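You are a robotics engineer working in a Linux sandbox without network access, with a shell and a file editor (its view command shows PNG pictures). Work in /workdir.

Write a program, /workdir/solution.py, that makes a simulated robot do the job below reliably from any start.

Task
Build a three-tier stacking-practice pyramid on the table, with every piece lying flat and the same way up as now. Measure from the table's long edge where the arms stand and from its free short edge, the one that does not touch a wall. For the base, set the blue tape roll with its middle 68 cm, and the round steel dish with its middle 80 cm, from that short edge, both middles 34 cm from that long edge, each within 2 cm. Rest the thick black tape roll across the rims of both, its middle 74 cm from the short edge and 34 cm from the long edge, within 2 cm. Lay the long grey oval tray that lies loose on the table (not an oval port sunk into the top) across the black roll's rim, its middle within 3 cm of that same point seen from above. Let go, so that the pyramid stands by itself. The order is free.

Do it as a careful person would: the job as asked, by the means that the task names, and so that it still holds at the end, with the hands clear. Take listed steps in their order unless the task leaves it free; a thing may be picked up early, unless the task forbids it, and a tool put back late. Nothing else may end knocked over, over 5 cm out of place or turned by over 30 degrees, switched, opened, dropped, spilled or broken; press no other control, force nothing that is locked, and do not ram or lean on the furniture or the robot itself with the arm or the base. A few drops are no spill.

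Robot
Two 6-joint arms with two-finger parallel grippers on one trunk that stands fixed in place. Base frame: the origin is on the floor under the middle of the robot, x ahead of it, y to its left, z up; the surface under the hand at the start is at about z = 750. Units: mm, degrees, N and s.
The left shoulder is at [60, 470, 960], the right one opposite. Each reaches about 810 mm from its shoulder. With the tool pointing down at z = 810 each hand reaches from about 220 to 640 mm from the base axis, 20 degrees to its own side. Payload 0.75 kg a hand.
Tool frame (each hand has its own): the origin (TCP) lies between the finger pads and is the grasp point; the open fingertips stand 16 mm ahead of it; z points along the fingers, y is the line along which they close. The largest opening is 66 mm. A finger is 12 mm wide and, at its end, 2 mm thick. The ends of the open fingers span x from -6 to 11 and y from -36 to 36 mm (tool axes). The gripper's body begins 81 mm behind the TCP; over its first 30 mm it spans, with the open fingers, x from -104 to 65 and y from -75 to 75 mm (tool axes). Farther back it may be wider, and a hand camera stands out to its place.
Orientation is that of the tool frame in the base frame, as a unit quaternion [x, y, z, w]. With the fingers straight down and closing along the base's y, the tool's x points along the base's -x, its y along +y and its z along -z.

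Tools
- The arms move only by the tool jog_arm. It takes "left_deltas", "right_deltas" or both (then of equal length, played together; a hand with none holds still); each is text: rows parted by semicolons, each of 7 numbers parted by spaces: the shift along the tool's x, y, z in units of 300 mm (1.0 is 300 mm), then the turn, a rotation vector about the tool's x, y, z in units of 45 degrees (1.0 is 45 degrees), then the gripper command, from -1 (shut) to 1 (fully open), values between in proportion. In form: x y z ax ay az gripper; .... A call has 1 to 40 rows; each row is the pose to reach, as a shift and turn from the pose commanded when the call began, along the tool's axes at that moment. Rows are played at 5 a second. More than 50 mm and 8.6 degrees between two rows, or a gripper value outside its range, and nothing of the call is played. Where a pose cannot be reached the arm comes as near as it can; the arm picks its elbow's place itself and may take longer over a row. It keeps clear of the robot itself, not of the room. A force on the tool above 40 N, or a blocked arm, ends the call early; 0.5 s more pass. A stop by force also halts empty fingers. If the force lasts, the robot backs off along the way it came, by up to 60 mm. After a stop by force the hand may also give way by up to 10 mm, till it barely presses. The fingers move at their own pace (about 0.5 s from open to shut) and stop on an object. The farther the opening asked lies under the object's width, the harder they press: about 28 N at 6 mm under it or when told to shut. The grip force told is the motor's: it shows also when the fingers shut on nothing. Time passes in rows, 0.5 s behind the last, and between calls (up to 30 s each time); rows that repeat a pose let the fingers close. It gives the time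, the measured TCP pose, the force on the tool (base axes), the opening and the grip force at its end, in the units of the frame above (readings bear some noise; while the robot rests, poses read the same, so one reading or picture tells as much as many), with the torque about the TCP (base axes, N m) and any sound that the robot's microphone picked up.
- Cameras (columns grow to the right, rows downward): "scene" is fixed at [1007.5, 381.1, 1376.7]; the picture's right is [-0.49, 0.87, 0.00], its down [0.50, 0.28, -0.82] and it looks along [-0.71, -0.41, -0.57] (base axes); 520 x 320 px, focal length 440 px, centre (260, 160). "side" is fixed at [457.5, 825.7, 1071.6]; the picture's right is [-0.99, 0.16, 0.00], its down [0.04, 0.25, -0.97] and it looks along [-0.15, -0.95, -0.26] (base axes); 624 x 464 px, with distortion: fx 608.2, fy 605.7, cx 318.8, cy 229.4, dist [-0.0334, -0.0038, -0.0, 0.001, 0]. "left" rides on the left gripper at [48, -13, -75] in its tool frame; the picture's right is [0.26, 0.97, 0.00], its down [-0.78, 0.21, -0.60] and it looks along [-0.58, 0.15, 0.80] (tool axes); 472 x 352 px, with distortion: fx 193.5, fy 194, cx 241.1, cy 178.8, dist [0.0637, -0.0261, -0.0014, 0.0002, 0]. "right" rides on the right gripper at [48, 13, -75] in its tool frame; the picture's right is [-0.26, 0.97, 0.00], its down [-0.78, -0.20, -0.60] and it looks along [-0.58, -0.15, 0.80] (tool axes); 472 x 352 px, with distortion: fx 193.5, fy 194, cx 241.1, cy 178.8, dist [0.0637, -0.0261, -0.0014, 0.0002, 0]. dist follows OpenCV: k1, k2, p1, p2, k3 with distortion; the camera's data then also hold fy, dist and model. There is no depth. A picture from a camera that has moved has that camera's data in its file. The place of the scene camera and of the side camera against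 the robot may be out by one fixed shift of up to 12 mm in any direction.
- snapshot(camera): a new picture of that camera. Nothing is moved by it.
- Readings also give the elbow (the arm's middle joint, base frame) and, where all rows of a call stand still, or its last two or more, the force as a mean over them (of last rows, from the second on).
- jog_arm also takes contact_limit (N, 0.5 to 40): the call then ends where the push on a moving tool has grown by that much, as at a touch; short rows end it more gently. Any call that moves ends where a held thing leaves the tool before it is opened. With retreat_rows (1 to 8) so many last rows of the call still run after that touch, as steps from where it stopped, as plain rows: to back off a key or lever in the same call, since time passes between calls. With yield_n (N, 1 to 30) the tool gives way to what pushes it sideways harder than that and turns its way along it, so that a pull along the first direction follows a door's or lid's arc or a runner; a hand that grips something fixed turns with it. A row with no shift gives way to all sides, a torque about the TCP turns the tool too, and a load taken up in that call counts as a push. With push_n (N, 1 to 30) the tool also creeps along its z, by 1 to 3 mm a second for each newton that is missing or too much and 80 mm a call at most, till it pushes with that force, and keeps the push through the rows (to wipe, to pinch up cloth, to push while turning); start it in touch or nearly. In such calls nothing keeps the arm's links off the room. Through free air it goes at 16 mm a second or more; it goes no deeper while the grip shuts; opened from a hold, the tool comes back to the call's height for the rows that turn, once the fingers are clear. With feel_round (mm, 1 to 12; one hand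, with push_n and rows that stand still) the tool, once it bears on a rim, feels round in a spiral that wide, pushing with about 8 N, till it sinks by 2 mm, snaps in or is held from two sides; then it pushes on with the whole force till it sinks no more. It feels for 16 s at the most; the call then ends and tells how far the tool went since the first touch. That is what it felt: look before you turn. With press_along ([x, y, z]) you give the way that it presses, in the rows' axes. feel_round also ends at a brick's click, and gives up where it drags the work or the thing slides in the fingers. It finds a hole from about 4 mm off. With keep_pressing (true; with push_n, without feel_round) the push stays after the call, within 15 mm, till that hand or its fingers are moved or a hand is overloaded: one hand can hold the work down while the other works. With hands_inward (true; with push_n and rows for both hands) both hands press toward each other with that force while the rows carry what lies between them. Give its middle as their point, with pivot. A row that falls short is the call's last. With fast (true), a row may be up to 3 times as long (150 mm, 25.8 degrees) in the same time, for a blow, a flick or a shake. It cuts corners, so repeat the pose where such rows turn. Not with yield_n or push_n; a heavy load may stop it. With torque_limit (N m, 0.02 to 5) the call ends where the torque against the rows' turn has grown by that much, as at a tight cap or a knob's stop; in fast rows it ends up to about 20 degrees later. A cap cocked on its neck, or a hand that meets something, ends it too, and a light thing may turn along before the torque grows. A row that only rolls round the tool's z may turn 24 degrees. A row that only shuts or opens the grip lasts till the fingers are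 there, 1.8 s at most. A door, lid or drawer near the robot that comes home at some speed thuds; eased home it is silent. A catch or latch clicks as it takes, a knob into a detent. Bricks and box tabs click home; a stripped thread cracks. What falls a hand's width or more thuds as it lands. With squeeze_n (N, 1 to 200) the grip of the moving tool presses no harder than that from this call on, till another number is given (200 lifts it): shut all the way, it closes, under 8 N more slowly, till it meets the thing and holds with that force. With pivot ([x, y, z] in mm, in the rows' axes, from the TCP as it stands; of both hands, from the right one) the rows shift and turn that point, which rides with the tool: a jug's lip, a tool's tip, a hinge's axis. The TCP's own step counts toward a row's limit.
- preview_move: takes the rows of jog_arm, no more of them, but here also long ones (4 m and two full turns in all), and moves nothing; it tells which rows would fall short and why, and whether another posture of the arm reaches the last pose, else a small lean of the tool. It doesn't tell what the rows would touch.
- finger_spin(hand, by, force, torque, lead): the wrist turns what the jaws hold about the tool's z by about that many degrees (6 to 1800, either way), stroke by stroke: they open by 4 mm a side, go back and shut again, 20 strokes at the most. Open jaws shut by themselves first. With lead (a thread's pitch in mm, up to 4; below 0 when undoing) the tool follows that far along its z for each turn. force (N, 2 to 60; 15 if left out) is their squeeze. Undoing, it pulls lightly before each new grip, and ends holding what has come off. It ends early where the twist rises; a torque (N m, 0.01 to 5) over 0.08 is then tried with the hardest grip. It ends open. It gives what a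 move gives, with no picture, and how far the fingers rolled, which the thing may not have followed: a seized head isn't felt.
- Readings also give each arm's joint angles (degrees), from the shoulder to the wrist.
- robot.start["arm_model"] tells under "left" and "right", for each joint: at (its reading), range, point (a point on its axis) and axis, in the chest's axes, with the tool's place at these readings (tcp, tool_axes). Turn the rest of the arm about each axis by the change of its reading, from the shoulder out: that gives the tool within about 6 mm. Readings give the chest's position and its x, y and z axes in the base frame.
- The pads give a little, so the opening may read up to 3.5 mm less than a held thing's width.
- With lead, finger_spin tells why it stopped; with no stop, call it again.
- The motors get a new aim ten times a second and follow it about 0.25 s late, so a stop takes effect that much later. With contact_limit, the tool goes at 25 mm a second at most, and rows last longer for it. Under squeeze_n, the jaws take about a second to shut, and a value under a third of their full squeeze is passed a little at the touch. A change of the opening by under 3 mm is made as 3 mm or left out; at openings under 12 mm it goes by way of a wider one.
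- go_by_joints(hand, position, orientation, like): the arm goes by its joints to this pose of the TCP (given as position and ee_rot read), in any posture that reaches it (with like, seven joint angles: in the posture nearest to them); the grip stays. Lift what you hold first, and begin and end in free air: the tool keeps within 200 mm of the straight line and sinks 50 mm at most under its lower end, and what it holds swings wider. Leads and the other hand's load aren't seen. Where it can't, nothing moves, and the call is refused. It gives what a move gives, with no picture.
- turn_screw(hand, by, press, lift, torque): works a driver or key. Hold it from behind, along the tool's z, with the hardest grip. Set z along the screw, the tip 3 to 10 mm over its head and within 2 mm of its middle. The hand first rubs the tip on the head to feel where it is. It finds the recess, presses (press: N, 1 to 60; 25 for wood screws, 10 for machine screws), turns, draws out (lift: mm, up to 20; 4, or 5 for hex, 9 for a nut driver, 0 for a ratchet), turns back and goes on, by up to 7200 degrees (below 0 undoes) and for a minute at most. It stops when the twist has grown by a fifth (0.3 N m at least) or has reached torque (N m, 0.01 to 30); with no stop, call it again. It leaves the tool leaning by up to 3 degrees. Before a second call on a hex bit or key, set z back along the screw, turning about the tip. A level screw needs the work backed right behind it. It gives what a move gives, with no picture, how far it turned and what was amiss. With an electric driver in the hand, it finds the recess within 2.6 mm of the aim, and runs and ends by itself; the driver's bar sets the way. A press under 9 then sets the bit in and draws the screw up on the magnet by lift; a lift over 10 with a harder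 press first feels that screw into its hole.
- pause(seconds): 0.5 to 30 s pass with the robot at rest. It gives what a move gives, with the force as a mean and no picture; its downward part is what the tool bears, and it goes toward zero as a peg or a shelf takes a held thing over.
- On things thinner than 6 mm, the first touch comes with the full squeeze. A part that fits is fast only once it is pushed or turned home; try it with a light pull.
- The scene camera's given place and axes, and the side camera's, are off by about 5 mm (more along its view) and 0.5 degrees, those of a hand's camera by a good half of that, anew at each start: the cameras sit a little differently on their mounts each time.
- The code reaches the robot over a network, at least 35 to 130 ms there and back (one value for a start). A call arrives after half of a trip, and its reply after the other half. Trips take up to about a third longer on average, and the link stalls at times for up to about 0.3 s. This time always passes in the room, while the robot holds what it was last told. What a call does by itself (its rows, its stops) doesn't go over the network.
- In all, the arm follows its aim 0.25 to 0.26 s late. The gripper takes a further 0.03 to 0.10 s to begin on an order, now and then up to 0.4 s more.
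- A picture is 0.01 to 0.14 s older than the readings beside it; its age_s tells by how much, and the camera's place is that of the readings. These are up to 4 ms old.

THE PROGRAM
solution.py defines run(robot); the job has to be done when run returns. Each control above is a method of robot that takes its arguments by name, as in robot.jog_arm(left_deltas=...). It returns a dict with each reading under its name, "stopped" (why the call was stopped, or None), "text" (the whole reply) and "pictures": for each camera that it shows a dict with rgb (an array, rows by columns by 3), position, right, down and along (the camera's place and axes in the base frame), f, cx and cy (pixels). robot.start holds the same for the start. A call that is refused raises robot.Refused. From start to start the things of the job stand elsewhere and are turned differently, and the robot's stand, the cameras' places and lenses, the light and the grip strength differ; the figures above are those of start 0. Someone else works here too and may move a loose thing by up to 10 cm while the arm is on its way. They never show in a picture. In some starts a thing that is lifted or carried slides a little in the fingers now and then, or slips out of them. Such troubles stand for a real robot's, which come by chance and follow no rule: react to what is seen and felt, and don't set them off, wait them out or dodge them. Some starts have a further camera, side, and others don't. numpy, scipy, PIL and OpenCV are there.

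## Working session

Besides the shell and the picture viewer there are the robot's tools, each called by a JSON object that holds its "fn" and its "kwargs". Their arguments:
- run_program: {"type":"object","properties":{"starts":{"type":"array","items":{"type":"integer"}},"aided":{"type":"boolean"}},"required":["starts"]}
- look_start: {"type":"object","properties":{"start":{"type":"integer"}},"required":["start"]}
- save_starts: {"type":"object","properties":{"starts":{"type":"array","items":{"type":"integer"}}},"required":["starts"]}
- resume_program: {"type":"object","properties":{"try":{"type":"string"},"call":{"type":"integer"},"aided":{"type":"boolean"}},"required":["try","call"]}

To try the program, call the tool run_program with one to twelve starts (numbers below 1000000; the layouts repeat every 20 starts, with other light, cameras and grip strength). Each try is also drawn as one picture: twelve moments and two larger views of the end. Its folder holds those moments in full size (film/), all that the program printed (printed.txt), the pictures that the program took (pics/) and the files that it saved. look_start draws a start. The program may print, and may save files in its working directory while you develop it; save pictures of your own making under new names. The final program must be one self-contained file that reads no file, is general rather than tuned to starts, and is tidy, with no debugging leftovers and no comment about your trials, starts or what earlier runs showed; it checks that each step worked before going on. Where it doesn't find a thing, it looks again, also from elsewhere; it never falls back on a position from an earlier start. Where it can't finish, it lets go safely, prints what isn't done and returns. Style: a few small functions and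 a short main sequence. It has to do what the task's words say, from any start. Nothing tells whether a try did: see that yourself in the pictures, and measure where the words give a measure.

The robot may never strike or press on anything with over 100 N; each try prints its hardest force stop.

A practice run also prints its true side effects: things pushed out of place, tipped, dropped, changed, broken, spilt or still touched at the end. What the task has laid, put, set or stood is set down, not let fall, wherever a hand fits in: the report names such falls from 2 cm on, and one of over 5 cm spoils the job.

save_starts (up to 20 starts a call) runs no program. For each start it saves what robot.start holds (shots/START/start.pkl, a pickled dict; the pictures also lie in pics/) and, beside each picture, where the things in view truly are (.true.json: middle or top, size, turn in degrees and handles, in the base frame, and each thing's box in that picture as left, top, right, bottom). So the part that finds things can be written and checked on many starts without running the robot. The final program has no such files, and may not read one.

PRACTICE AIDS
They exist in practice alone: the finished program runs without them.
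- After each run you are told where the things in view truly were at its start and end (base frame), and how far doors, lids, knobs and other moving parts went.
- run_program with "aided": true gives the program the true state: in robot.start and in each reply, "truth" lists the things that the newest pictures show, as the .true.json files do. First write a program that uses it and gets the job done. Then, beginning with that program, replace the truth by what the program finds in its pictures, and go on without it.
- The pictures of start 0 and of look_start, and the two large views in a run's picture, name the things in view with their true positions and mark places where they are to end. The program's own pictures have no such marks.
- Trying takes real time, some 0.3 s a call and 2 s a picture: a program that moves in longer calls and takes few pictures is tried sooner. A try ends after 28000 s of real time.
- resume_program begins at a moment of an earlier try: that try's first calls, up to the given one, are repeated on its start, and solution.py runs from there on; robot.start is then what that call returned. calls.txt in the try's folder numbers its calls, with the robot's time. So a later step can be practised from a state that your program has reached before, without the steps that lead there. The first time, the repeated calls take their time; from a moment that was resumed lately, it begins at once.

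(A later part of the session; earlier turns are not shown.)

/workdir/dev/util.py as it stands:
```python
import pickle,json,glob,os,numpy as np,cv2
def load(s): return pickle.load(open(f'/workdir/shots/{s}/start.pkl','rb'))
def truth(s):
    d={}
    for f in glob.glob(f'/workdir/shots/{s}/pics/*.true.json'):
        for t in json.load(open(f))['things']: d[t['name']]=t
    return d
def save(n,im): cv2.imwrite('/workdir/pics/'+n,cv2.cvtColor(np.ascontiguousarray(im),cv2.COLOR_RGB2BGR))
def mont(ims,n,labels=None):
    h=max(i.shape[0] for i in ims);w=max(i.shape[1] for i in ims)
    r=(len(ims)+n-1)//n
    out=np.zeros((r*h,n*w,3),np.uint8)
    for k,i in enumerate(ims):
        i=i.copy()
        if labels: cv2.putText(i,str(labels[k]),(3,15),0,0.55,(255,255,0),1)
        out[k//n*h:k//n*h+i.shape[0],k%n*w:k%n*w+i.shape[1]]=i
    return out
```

{"fn": "run_program", "kwargs": {"starts": [0,7,15], "aided": true}}

```text
start 0: the program ran to its end; ended at 81 s after 71 calls; force stops 0; side effects: none; picture: runs/003_start0/film.png
truly, at the start (base frame, mm): masking tape middle [402.0, 287.0, 762.0], turned -90.0 degrees; left table side top [550.0, 10.0, 750.0], turned -90.0 degrees; steel parts dish middle [479.0, -198.0, 762.0], turned -14.0 degrees; duct tape middle [328.0, 92.0, 774.0], turned 47.0 degrees; left cable port cover middle [227.0, -246.0, 761.0], turned -90.0 degrees; slotted screw middle [520.0, 356.0, 787.0], turned to 1080.0 degrees (shut 0.0, open 1080.0); small cross-head screw middle [520.0, 406.0, 787.0], turned to 1080.0 degrees (shut 0.0, open 1080.0); screw practice block middle [520.0, 406.0, 767.0], turned -90.0 degrees
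truly, at the end (base frame, mm): masking tape middle [402.0, 287.0, 762.0], turned -90.0 degrees; left table side top [550.0, 10.0, 750.0], turned -90.0 degrees; steel parts dish middle [479.0, -198.0, 762.0], turned -14.0 degrees; duct tape middle [328.0, 92.0, 774.0], turned 47.0 degrees; left cable port cover middle [227.0, -246.0, 761.0], turned -90.0 degrees; slotted screw middle [520.0, 356.0, 787.0], turned to 1080.0 degrees (shut 0.0, open 1080.0); small cross-head screw middle [520.0, 406.0, 787.0], turned to 1080.0 degrees (shut 0.0, open 1080.0); right wing nut middle [350.0, 570.0, 771.0], turned -90.0 degrees; screw practice block middle [520.0, 406.0, 767.0], turned -90.0 degrees; steel stud plate middle [350.0, 600.0, 762.0], turned -90.0 degrees; left wing nut middle [350.0, 630.0, 771.0], turned -90.0 degrees
truly, parts that move: slotted screw turns from 0 (shut) to 1080 (open) degrees: 1080 at the start, 1080 to 1080 on the way, 1080 at the end; small cross-head screw turns from 0 (shut) to 1080 (open) degrees: 1080 at the start, 1080 to 1080 on the way, 1080 at the end; big cross-head screw turns from 0 (shut) to 1080 (open) degrees: 1080 at the start, 1080 to 1080 on the way, 1080 at the end; test box switch turns from -9 (shut) to 9 (open) degrees: -9 at the start, -9 to -9 on the way, -9 at the end; battery tester slider slides from 0 (shut) to 16 (open) mm: -0 at the start, -0 to -0 on the way, -0 at the end
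30.0 real 2.0
left to [ 350  400 1080] err [-1.2  0.7  7.2] [-0.3 -1.6 -0.3] F [-11.3, 0.9, -8.4] open 66.1 None [] t 33.4 real 3.5
left to [ 350  400 1080] err [ 4.3  0.2 -3.7] [0.  1.4 0.1] F [12.8, -2.3, 5.4] open 66.1 None [] t 36.0 real 2.3
left to [ 330  560 1050] err [-1.  -0.8  2.1] [-0.7 -0.2  0. ] F [11.3, 2.7, 4.8] open 66.1 None [] t 37.8 real 2.0
left to [300 660 950] err [-0.6  0.3  7. ] [ 0.6 -1.7  0.6] F [1.1, -0.2, 7.2] open 66.1 None [] t 39.4 real 1.8
left to [260 700 900] err [ 1.1 -0.1 -1.3] [-0.2  0.4 -0.6] F [1.8, 0.8, 6.6] open 66.1 None [] t 41.4 real 2.3
left to [ 330  560 1050] err [ -0.2   2.2 -12.6] [-0.3  1.4  0.7] F [0.7, 1.5, -8.3] open 66.1 None [] t 46.0 real 5.5
left to [ 300  350 1050] err [-5.1  1.4  5.4] [ 0.9 -1.  -0.3] F [-6.8, 5.6, -6.6] open 66.1 None [] t 47.8 real 2.3
right to [ 300 -150 1080] err [-3.4 -3.9  1.1] [ 0.3 -0.2  0.2] F [-9.9, -14.6, -11.3] open 66.1 None [] t 49.6 real 2.3
right to [ 250 -100 1080] err [ 1.2 -0.3  0.8] [-0.5 -0.7 -0.1] F [-10.0, -17.9, -11.4] open 66.1 None [] t 51.0 real 1.6
right to [ 300  -50 1050] err [-1.1  2.1 -0.8] [-0.1  0.4 -0.4] F [-16.0, -28.2, -14.4] open 66.1 None [] t 53.6 real 3.4
right to [ 380  -50 1000] err [-1.2  4.9 -5.9] [-0.6  0.4  0.5] F [10.1, 15.9, 7.8] open 66.1 None [] t 55.4 real 2.2
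right to [450 -50 950] err [  0.5  -1.2 -12.8] [-0.8  1.3  0.5] F [17.5, 20.2, 1.9] open 66.1 None [] t 57.8 real 1.7
right to [480 -60 900] err [-0.1  1.  10.5] [ 0.8 -0.8 -0.3] F [10.7, 11.7, 2.5] open 66.1 None [] t 59.1 real 1.0
right to [ 429. -198.  900.] err [ 2.6  1.6 -6.1] [0.1 0.3 0.2] F [15.5, 13.0, -3.3] open 66.1 None [] t 61.5 real 2.6
right to [ 429. -198.  840.] err [ 2.   1.  17.4] [ 1.1 -1.4 -0.2] F [4.6, 1.6, 5.8] open 66.1 None [] t 62.7 real 1.3
right to [ 419. -258.  830.] err [ -4.4  -0.8 -13. ] [-1.   1.6  0.4] F [12.9, 7.1, -6.7] open 66.1 None [] t 65.1 real 2.9
right to [ 227. -306.  950.] err [-0.3 -1.3  1.1] [ 0.2 -1.1 -1. ] F [8.5, 6.4, -2.1] open 66.1 None [] t 67.6 real 2.4
right to [ 227. -286.  860.] err [2.5 1.9 7.9] [ 0.8 -1.1  0.3] F [3.5, -0.1, 7.9] open 66.1 None [] t 69.0 real 1.5
right to [ 287. -246.  950.] err [-5.1 -1.7 -6.1] [-0.4  0.5  0.1] F [-10.9, -9.2, -4.5] open 66.1 None [] t 71.8 real 3.2
right to [ 247. -246.  950.] err [ 4.1  1.2 -5. ] [-0.8  1.   0.7] F [12.6, 10.9, 1.2] open 66.1 None [] t 77.2 real 4.7
right to [ 350 -300 1080] err [-1.7 -2.  -4.2] [-0.   0.6 -0.8] F [-1.1, 0.6, -8.5] open 66.1 None [] t 80.8 real 2.9

start 7: the program ran to its end; ended at 84 s after 71 calls; force stops 0; side effects: none; picture: runs/003_start7/film.png
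truly, at the start (base frame, mm): masking tape middle [480.0, 93.0, 762.0], turned -13.0 degrees; left table side top [650.0, 110.0, 750.0], turned -90.0 degrees; steel parts dish middle [530.0, -178.0, 762.0], turned -90.0 degrees; duct tape middle [314.0, 57.0, 774.0], turned 11.0 degrees; left cable port cover middle [303.0, -189.0, 761.0], turned -90.0 degrees; slotted screw middle [620.0, 322.0, 787.0], turned to 1080.0 degrees (shut 0.0, open 1080.0); small cross-head screw middle [620.0, 372.0, 787.0], turned to 1080.0 degrees (shut 0.0, open 1080.0); screw practice block middle [620.0, 372.0, 767.0], turned -90.0 degrees
truly, at the end (base frame, mm): masking tape middle [480.0, 93.0, 762.0], turned -13.0 degrees; left table side top [650.0, 110.0, 750.0], turned -90.0 degrees; steel parts dish middle [530.0, -178.0, 762.0], turned -90.0 degrees; duct tape middle [314.0, 57.0, 774.0], turned 11.0 degrees; left cable port cover middle [303.0, -189.0, 761.0], turned -90.0 degrees; small cross-head screw middle [620.0, 372.0, 787.0], turned to 1080.0 degrees (shut 0.0, open 1080.0); slotted screw middle [620.0, 322.0, 787.0], turned to 1080.0 degrees (shut 0.0, open 1080.0); screw practice block middle [620.0, 372.0, 767.0], turned -90.0 degrees
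truly, parts that move: slotted screw turns from 0 (shut) to 1080 (open) degrees: 1080 at the start, 1080 to 1080 on the way, 1080 at the end; small cross-head screw turns from 0 (shut) to 1080 (open) degrees: 1080 at the start, 1080 to 1080 on the way, 1080 at the end; big cross-head screw turns from 0 (shut) to 1080 (open) degrees: 1080 at the start, 1080 to 1080 on the way, 1080 at the end; battery tester slider slides from 0 (shut) to 16 (open) mm: -0 at the start, -0 to -0 on the way, -0 at the end
one [] t 31.5 real 1.7
left to [ 350  400 1080] err [-5.8  1.8  6.2] [-0.4 -1.2 -0.2] F [-11.5, 1.5, -6.5] open 66.0 None [] t 35.0 real 3.8
left to [ 350  400 1080] err [ 4.9  0.5 -6.2] [ 0.4  1.6 -0.3] F [15.0, -3.2, 5.6] open 66.0 None [] t 37.7 real 2.1
left to [ 330  560 1050] err [-0.9 -0.1 -0.8] [-1.3 -0.2  0.3] F [13.2, 2.2, 5.2] open 66.0 None [] t 39.6 real 1.8
left to [300 660 950] err [ 0.8 -1.2  9.3] [ 0.5 -1.8  0.3] F [0.5, -1.2, 6.4] open 66.0 None [] t 41.2 real 1.7
left to [260 700 900] err [-0.3  0.5 -1.3] [ 0.1  0.3 -0.6] F [0.9, 0.1, 6.1] open 66.0 None [] t 43.3 real 2.2
left to [ 330  560 1050] err [ -1.5   2.6 -11.5] [-0.6  1.7  0.9] F [3.1, 2.0, -8.6] open 66.0 None [] t 48.0 real 5.1
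left to [ 300  350 1050] err [-3.2  1.8  5.1] [ 0.7 -1.  -0.5] F [-7.1, 5.4, -4.4] open 66.0 None [] t 49.9 real 2.2
right to [ 300 -150 1080] err [-2.3 -1.7  3.4] [ 0.  -0.6  0. ] F [-8.3, -13.2, -8.5] open 66.0 None [] t 51.7 real 2.1
right to [ 250 -100 1080] err [1.8 0.4 0.5] [-0.3 -0.6  0.3] F [-9.9, -16.3, -9.5] open 66.0 None [] t 53.2 real 1.9
right to [ 300  -50 1050] err [-1.7  1.  -1.1] [ 0.   0.2 -0.6] F [-13.0, -25.6, -12.3] open 66.0 None [] t 56.0 real 2.8
right to [ 380  -50 1000] err [0.4 2.3 3.3] [ 0.3 -0.2  0.5] F [1.5, 3.5, 6.7] open 66.0 None [] t 57.9 real 2.2
right to [450 -50 950] err [ -3.1  -0.7 -23.2] [-1.6  1.9  0.4] F [17.2, 18.0, 0.5] open 66.0 None [] t 60.4 real 3.0
right to [480 -60 900] err [ 1.3 -0.3  7.5] [ 0.2 -0.  -0.3] F [10.4, 11.8, 1.3] open 66.0 None [] t 61.7 real 1.5
right to [ 480. -178.  900.] err [1.3 1.4 8.3] [ 1.1 -1.4  0. ] F [-15.6, -9.9, -3.2] open 66.0 None [] t 64.2 real 2.2
right to [ 480. -178.  840.] err [0.8 0.9 4. ] [ 0.2 -0.1 -0.2] F [1.6, 0.9, 6.0] open 66.0 None [] t 65.5 real 1.4
right to [ 470. -238.  830.] err [ -4.7  -1.5 -15.9] [-0.8  1.9  0.2] F [13.5, 7.9, -6.5] open 66.0 None [] t 67.9 real 2.7
right to [ 303. -249.  950.] err [-0.3 -4.  -0.9] [-0.2 -0.9 -0.4] F [1.3, 0.6, -9.5] open 66.0 None [] t 70.5 real 2.9
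right to [ 303. -229.  860.] err [ 6.   3.1 13.1] [ 1.1 -1.6  0.3] F [2.4, 0.5, 6.3] open 66.0 None [] t 72.0 real 1.5
right to [ 363. -189.  950.] err [-4.5 -0.6 -4.7] [ 0.   0.7 -0.1] F [-10.0, -8.9, -3.0] open 66.0 None [] t 74.9 real 2.5
right to [ 323. -189.  950.] err [ 2.5  1.6 -8.6] [-1.4  1.   0.5] F [13.0, 11.2, 0.8] open 66.0 None [] t 80.4 real 4.5
right to [ 350 -300 1080] err [-1.4 -1.5 -0.4] [ 0.6 -0.1 -0.4] F [11.4, 7.1, 3.2] open 66.0 None [] t 84.1 real 2.3

start 15: the program ran to its end; ended at 82 s after 71 calls; force stops 0; side effects: none; picture: runs/003_start15/film.png
truly, at the start (base frame, mm): masking tape middle [322.0, 216.0, 762.0], turned 2.0 degrees; left table side top [500.0, 10.0, 750.0], turned -90.0 degrees; steel parts dish middle [413.0, -109.0, 762.0], turned 101.0 degrees; duct tape middle [259.0, 13.0, 774.0], turned 75.0 degrees; left cable port cover middle [267.0, -267.0, 761.0], turned -90.0 degrees; screw practice block middle [439.0, 350.0, 767.0], turned -90.0 degrees
truly, at the end (base frame, mm): masking tape middle [322.0, 216.0, 762.0], turned 2.0 degrees; left table side top [500.0, 10.0, 750.0], turned -90.0 degrees; steel parts dish middle [413.0, -109.0, 762.0], turned 101.0 degrees; duct tape middle [259.0, 13.0, 774.0], turned 75.0 degrees; left cable port cover middle [267.0, -267.0, 761.0], turned -90.0 degrees; big cross-head screw middle [439.0, 400.0, 788.0], turned to 1080.0 degrees (shut 0.0, open 1080.0); screw practice block middle [439.0, 350.0, 767.0], turned -90.0 degrees; right wing nut middle [300.0, 570.0, 771.0], turned -90.0 degrees; steel stud plate middle [300.0, 600.0, 762.0], turned -90.0 degrees; left wing nut middle [300.0, 630.0, 771.0], turned -90.0 degrees
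truly, parts that move: slotted screw turns from 0 (shut) to 1080 (open) degrees: 1080 at the start, 1080 to 1080 on the way, 1080 at the end; small cross-head screw turns from 0 (shut) to 1080 (open) degrees: 1080 at the start, 1080 to 1080 on the way, 1080 at the end; big cross-head screw turns from 0 (shut) to 1080 (open) degrees: 1080 at the start, 1080 to 1080 on the way, 1080 at the end; battery tester slider slides from 0 (shut) to 16 (open) mm: -0 at the start, -0 to -0 on the way, -0 at the end; test box switch turns from -9 (shut) to 9 (open) degrees: -9 at the start, -9 to -9 on the way, -9 at the end
e [] t 30.0 real 1.6
left to [ 350  400 1080] err [-3.1  0.2  7.2] [-0.5 -1.6 -0.1] F [-13.1, 2.1, -9.0] open 66.0 None [] t 33.6 real 3.7
left to [ 350  400 1080] err [ 5.2 -0.7 -4.6] [0.2 1.4 0. ] F [15.6, -1.7, 7.6] open 66.0 None [] t 36.2 real 3.0
left to [ 330  560 1050] err [-1.5 -0.3 -0.8] [-1.1 -0.3  0. ] F [12.7, 3.3, 6.4] open 66.0 None [] t 38.1 real 1.3
left to [300 660 950] err [-0.9  1.2  9.5] [ 0.7 -1.5  0.6] F [2.3, 0.4, 7.9] open 66.0 None [] t 39.7 real 1.4
left to [260 700 900] err [ 1.8 -0.3  0.1] [-0.1  0.  -0.6] F [1.0, 0.4, 6.8] open 66.0 None [] t 41.7 real 2.2
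left to [ 330  560 1050] err [ -0.5   1.9 -12.5] [-0.5  1.8  0.9] F [-0.9, 0.9, -10.3] open 66.0 None [] t 46.3 real 5.3
left to [ 300  350 1050] err [-2.9  0.4  4.8] [ 0.8 -1.1 -0.3] F [-9.6, 5.6, -7.9] open 66.0 None [] t 48.1 real 1.8
right to [ 300 -150 1080] err [-0.9 -3.7  2. ] [ 0.  -0.6 -0.1] F [-9.8, -15.2, -10.5] open 66.0 None [] t 49.9 real 2.0
right to [ 250 -100 1080] err [0.9 2.3 0.4] [-0.1 -0.5  0. ] F [-11.0, -18.1, -11.5] open 66.0 None [] t 51.5 real 1.7
right to [ 300  -50 1050] err [-1.1  1.3 -1.4] [-0.2  0.4 -0.2] F [-12.8, -23.2, -10.5] open 66.0 None [] t 54.1 real 3.1
right to [ 380  -50 1000] err [-2.5  4.7  0.4] [-0.   0.2  0.2] F [6.5, 10.0, 7.4] open 66.0 None [] t 55.9 real 2.1
right to [450 -50 950] err [  0.8   0.3 -21. ] [-1.3  1.5  0.4] F [18.5, 20.7, 1.4] open 66.0 None [] t 58.5 real 2.7
right to [480 -60 900] err [ 0.3 -1.5  1.2] [0.1 0.  0.1] F [18.0, 19.0, -1.9] open 66.0 None [] t 59.5 real 1.1
right to [ 363. -109.  900.] err [4.9 1.3 1.2] [ 0.2 -0.9 -0.1] F [14.8, 16.8, -4.0] open 66.0 None [] t 61.9 real 1.8
right to [ 363. -109.  840.] err [ 0.5  1.2 20.5] [ 1.5 -1.3 -0.1] F [3.2, 3.5, 5.9] open 66.0 None [] t 63.1 real 1.0
right to [ 353. -169.  830.] err [ -5.3  -0.4 -15.1] [-1.4  1.4 -0.1] F [10.2, 12.7, -7.5] open 66.0 None [] t 65.5 real 2.9
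right to [ 267. -327.  950.] err [-0.7 -1.3 -1.2] [1.  0.2 0.2] F [3.5, 4.5, -7.2] open 66.0 None [] t 67.9 real 3.0
right to [ 267. -307.  860.] err [ 4.3  0.4 11.8] [ 1.  -1.5 -0.3] F [1.7, 0.3, 7.5] open 66.0 None [] t 69.4 real 1.6
right to [ 327. -267.  950.] err [-3.9 -0.7 -5.6] [-0.5  0.4  0.2] F [-12.2, -7.4, -3.7] open 66.0 None [] t 72.4 real 3.1
right to [ 287. -267.  950.] err [ 4.   0.8 -5.6] [-0.6  0.7  0.3] F [11.7, 9.3, 0.7] open 66.0 None [] t 77.8 real 3.6
right to [ 350 -300 1080] err [-2.1 -0.4 -6.9] [-0.5  1.  -0.5] F [0.6, 1.7, -9.7] open 66.0 None [] t 81.4 real 3.1
```

```bash
cd /workdir/dev; python3 -c "
from util import *
L=pickle.load(open('../runs/003_start0/log.pkl','rb'))
sn=[e for e in L if e[0]=='snap' and e[1]!='scene']
ims=[e[2]['pictures'][e[1]]['rgb'] for e in sn]
save('a.png',mont(ims[:20],4,range(20)))
save('b.png',mont(ims[20:],4,range(20,40)))
"
```

```text
(no output)
```

View /workdir/pics/a.png

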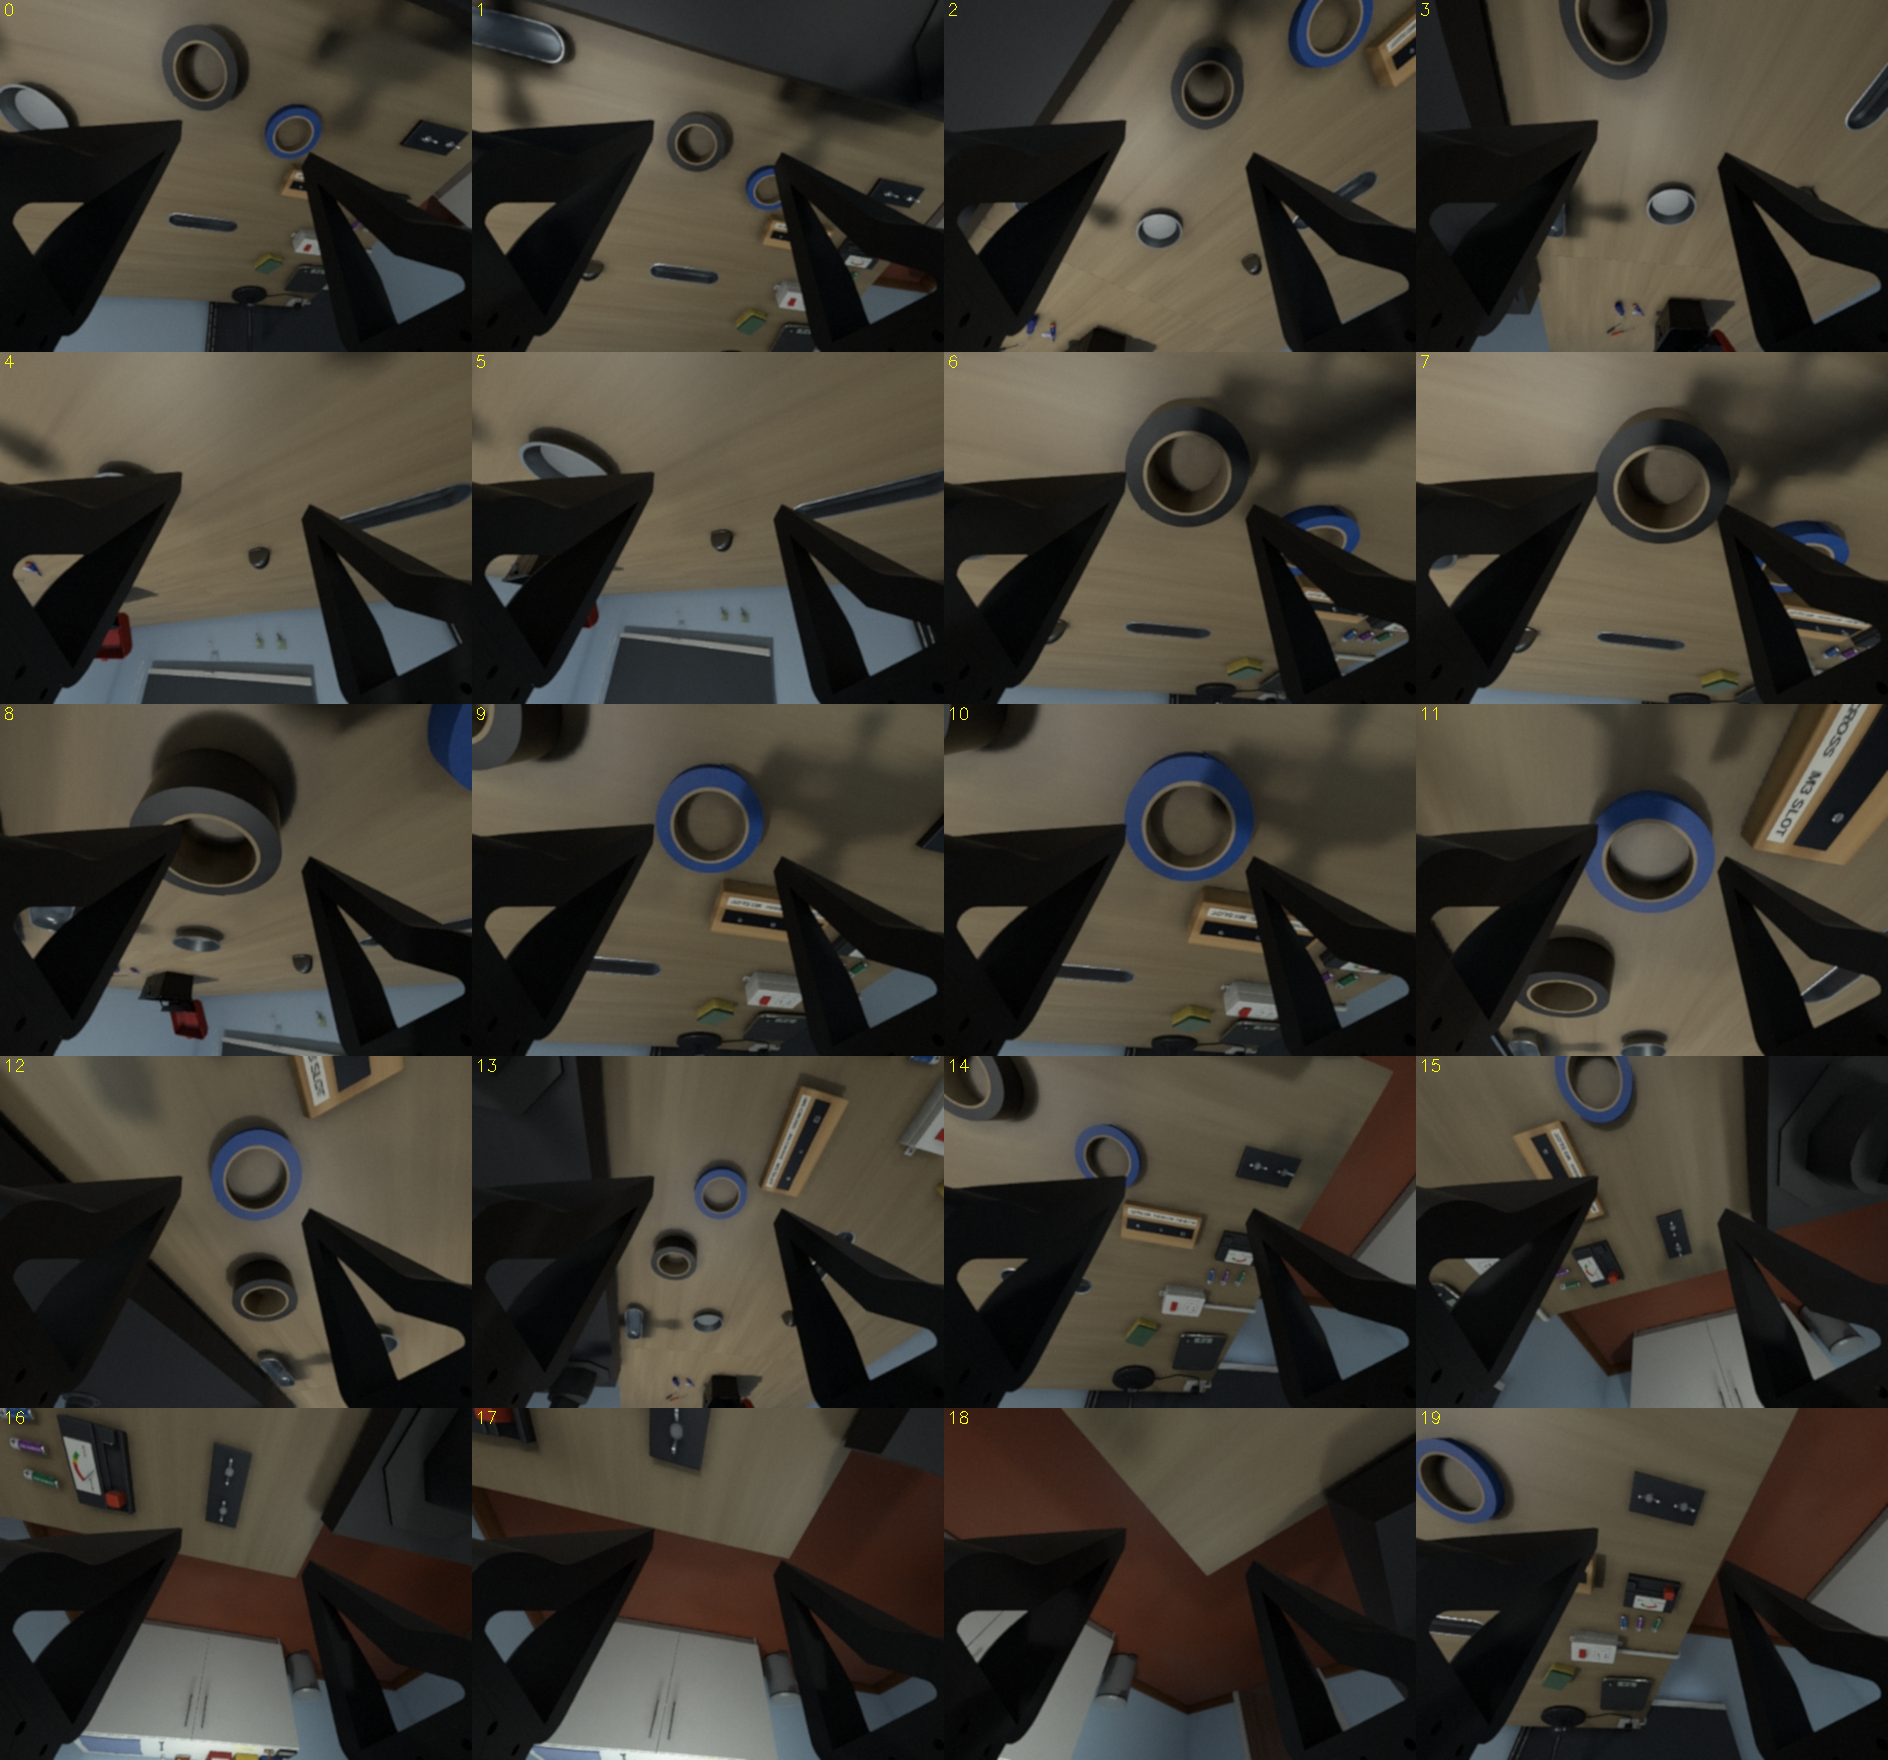

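View /workdir/pics/b.png

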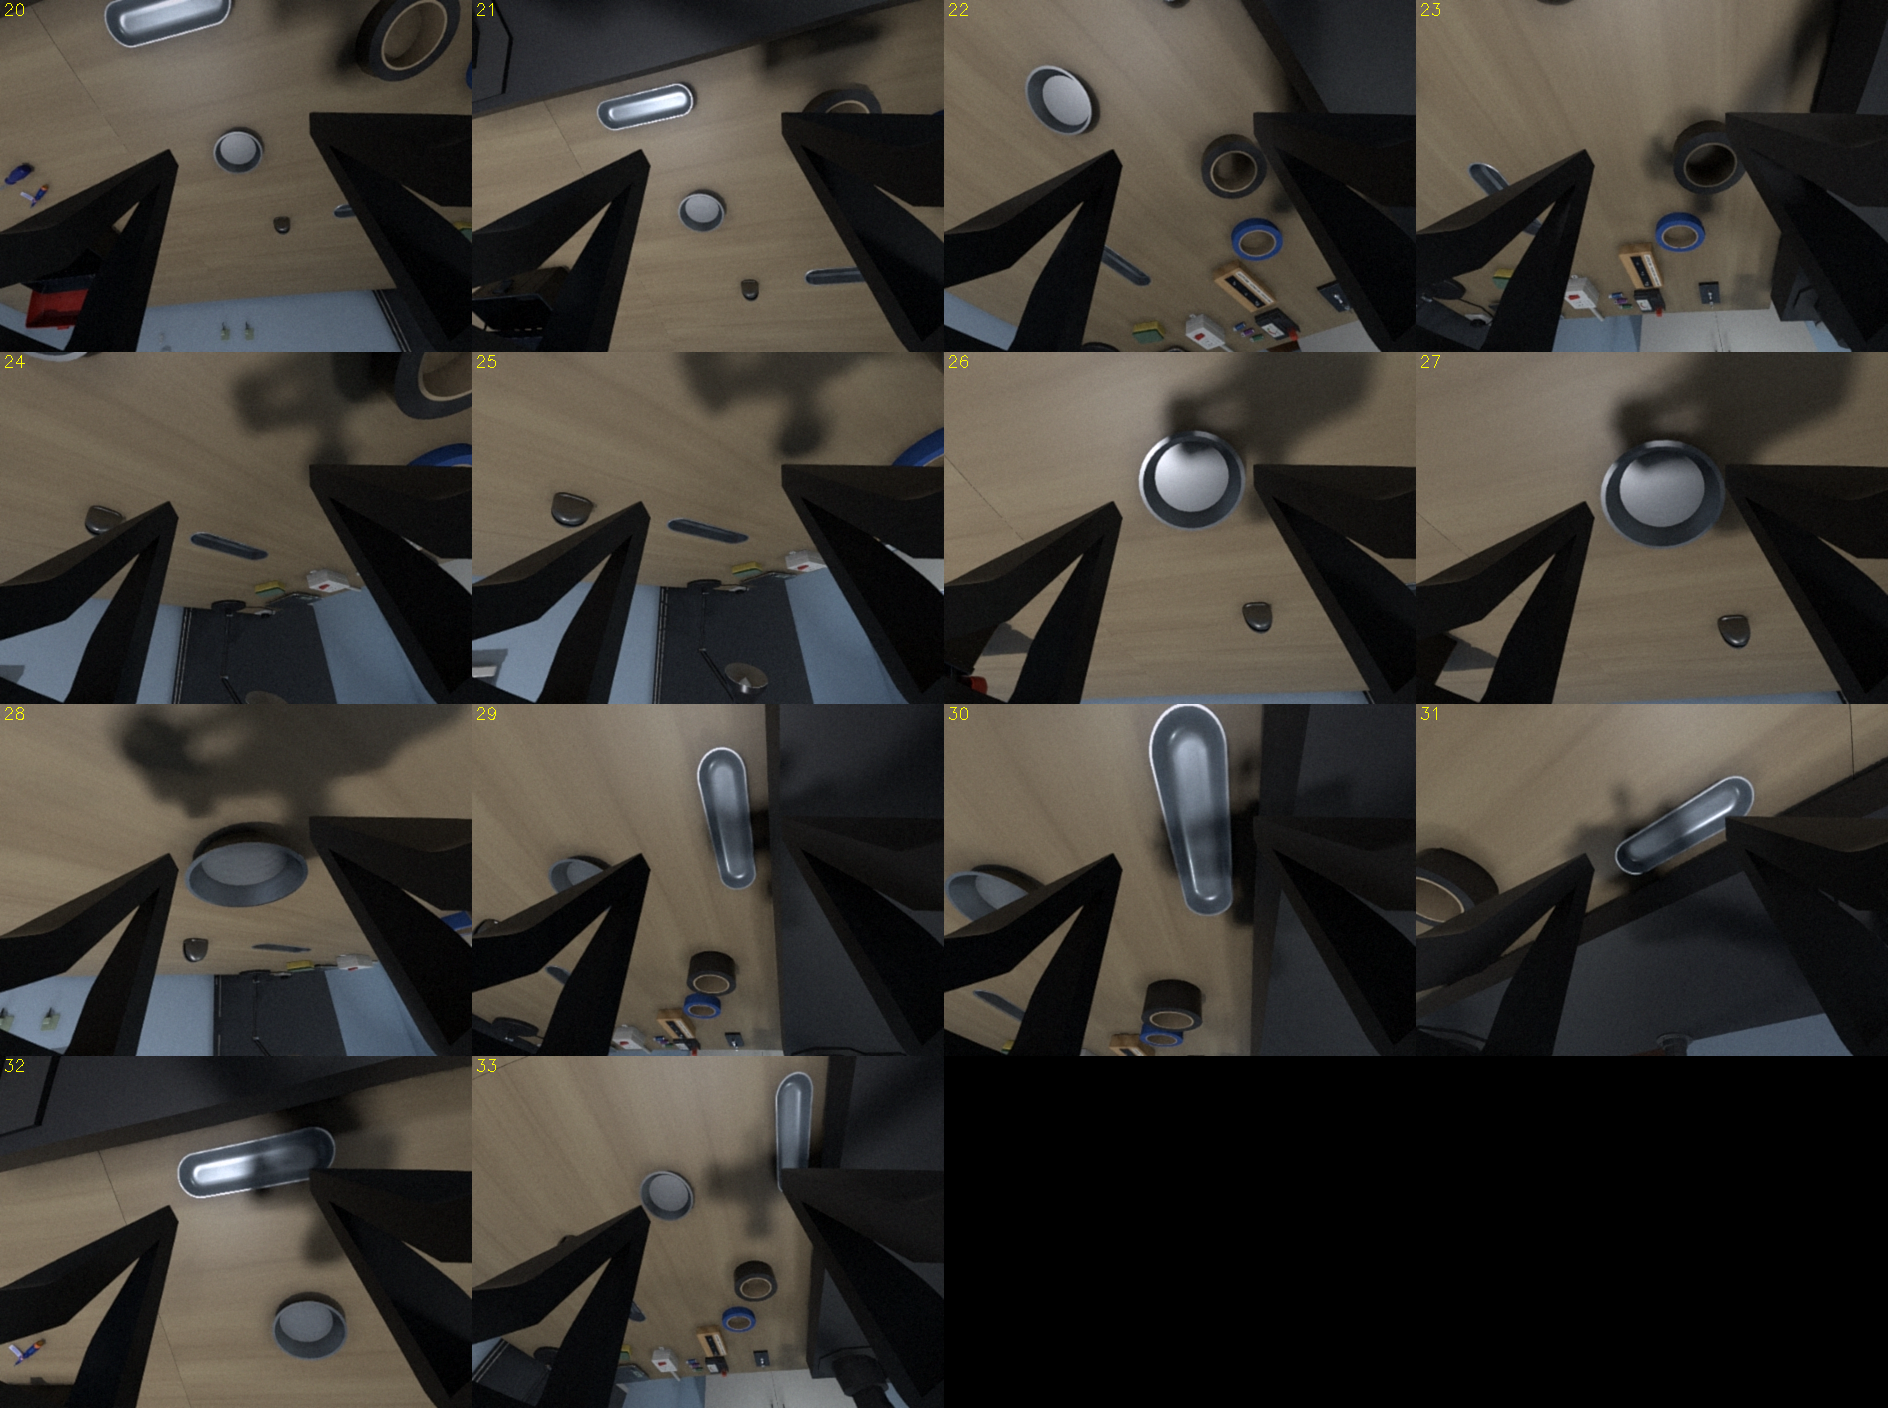

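```bash
cd /workdir/dev; cat >> util.py <<'E'
def snaps(run):
    L=pickle.load(open(f'/workdir/runs/{run}/log.pkl','rb'))
    return L[0][1],[(e[1],e[2]['pictures'][e[1]],e[3],e[2].get('truth')) for e in L if e[0]=='snap']
def zoom(im,x,y,w=160,k=4,g=0.7):
    im=cv2.copyMakeBorder(im,w,w,w,w,0)
    c=im[y+w-w//2:y+w+w//2,x+w-w//2:x+w+w//2]
    c=(255*(c/255.)**g).astype(np.uint8)
    return cv2.resize(c,None,fx=k,fy=k,interpolation=cv2.INTER_CUBIC)
E
python3 -c "
from util import *
S,sn=snaps('003_start0');sn=sn[1:]
I=lambda i:sn[i][1]['rgb']
save('a.png',mont([zoom(I(7),247,125),zoom(I(10),245,115),zoom(I(27),247,140),zoom(I(28),247,160),zoom(I(30),245,70),zoom(I(30),255,160)],3))
"
```

```text
(no output)
```

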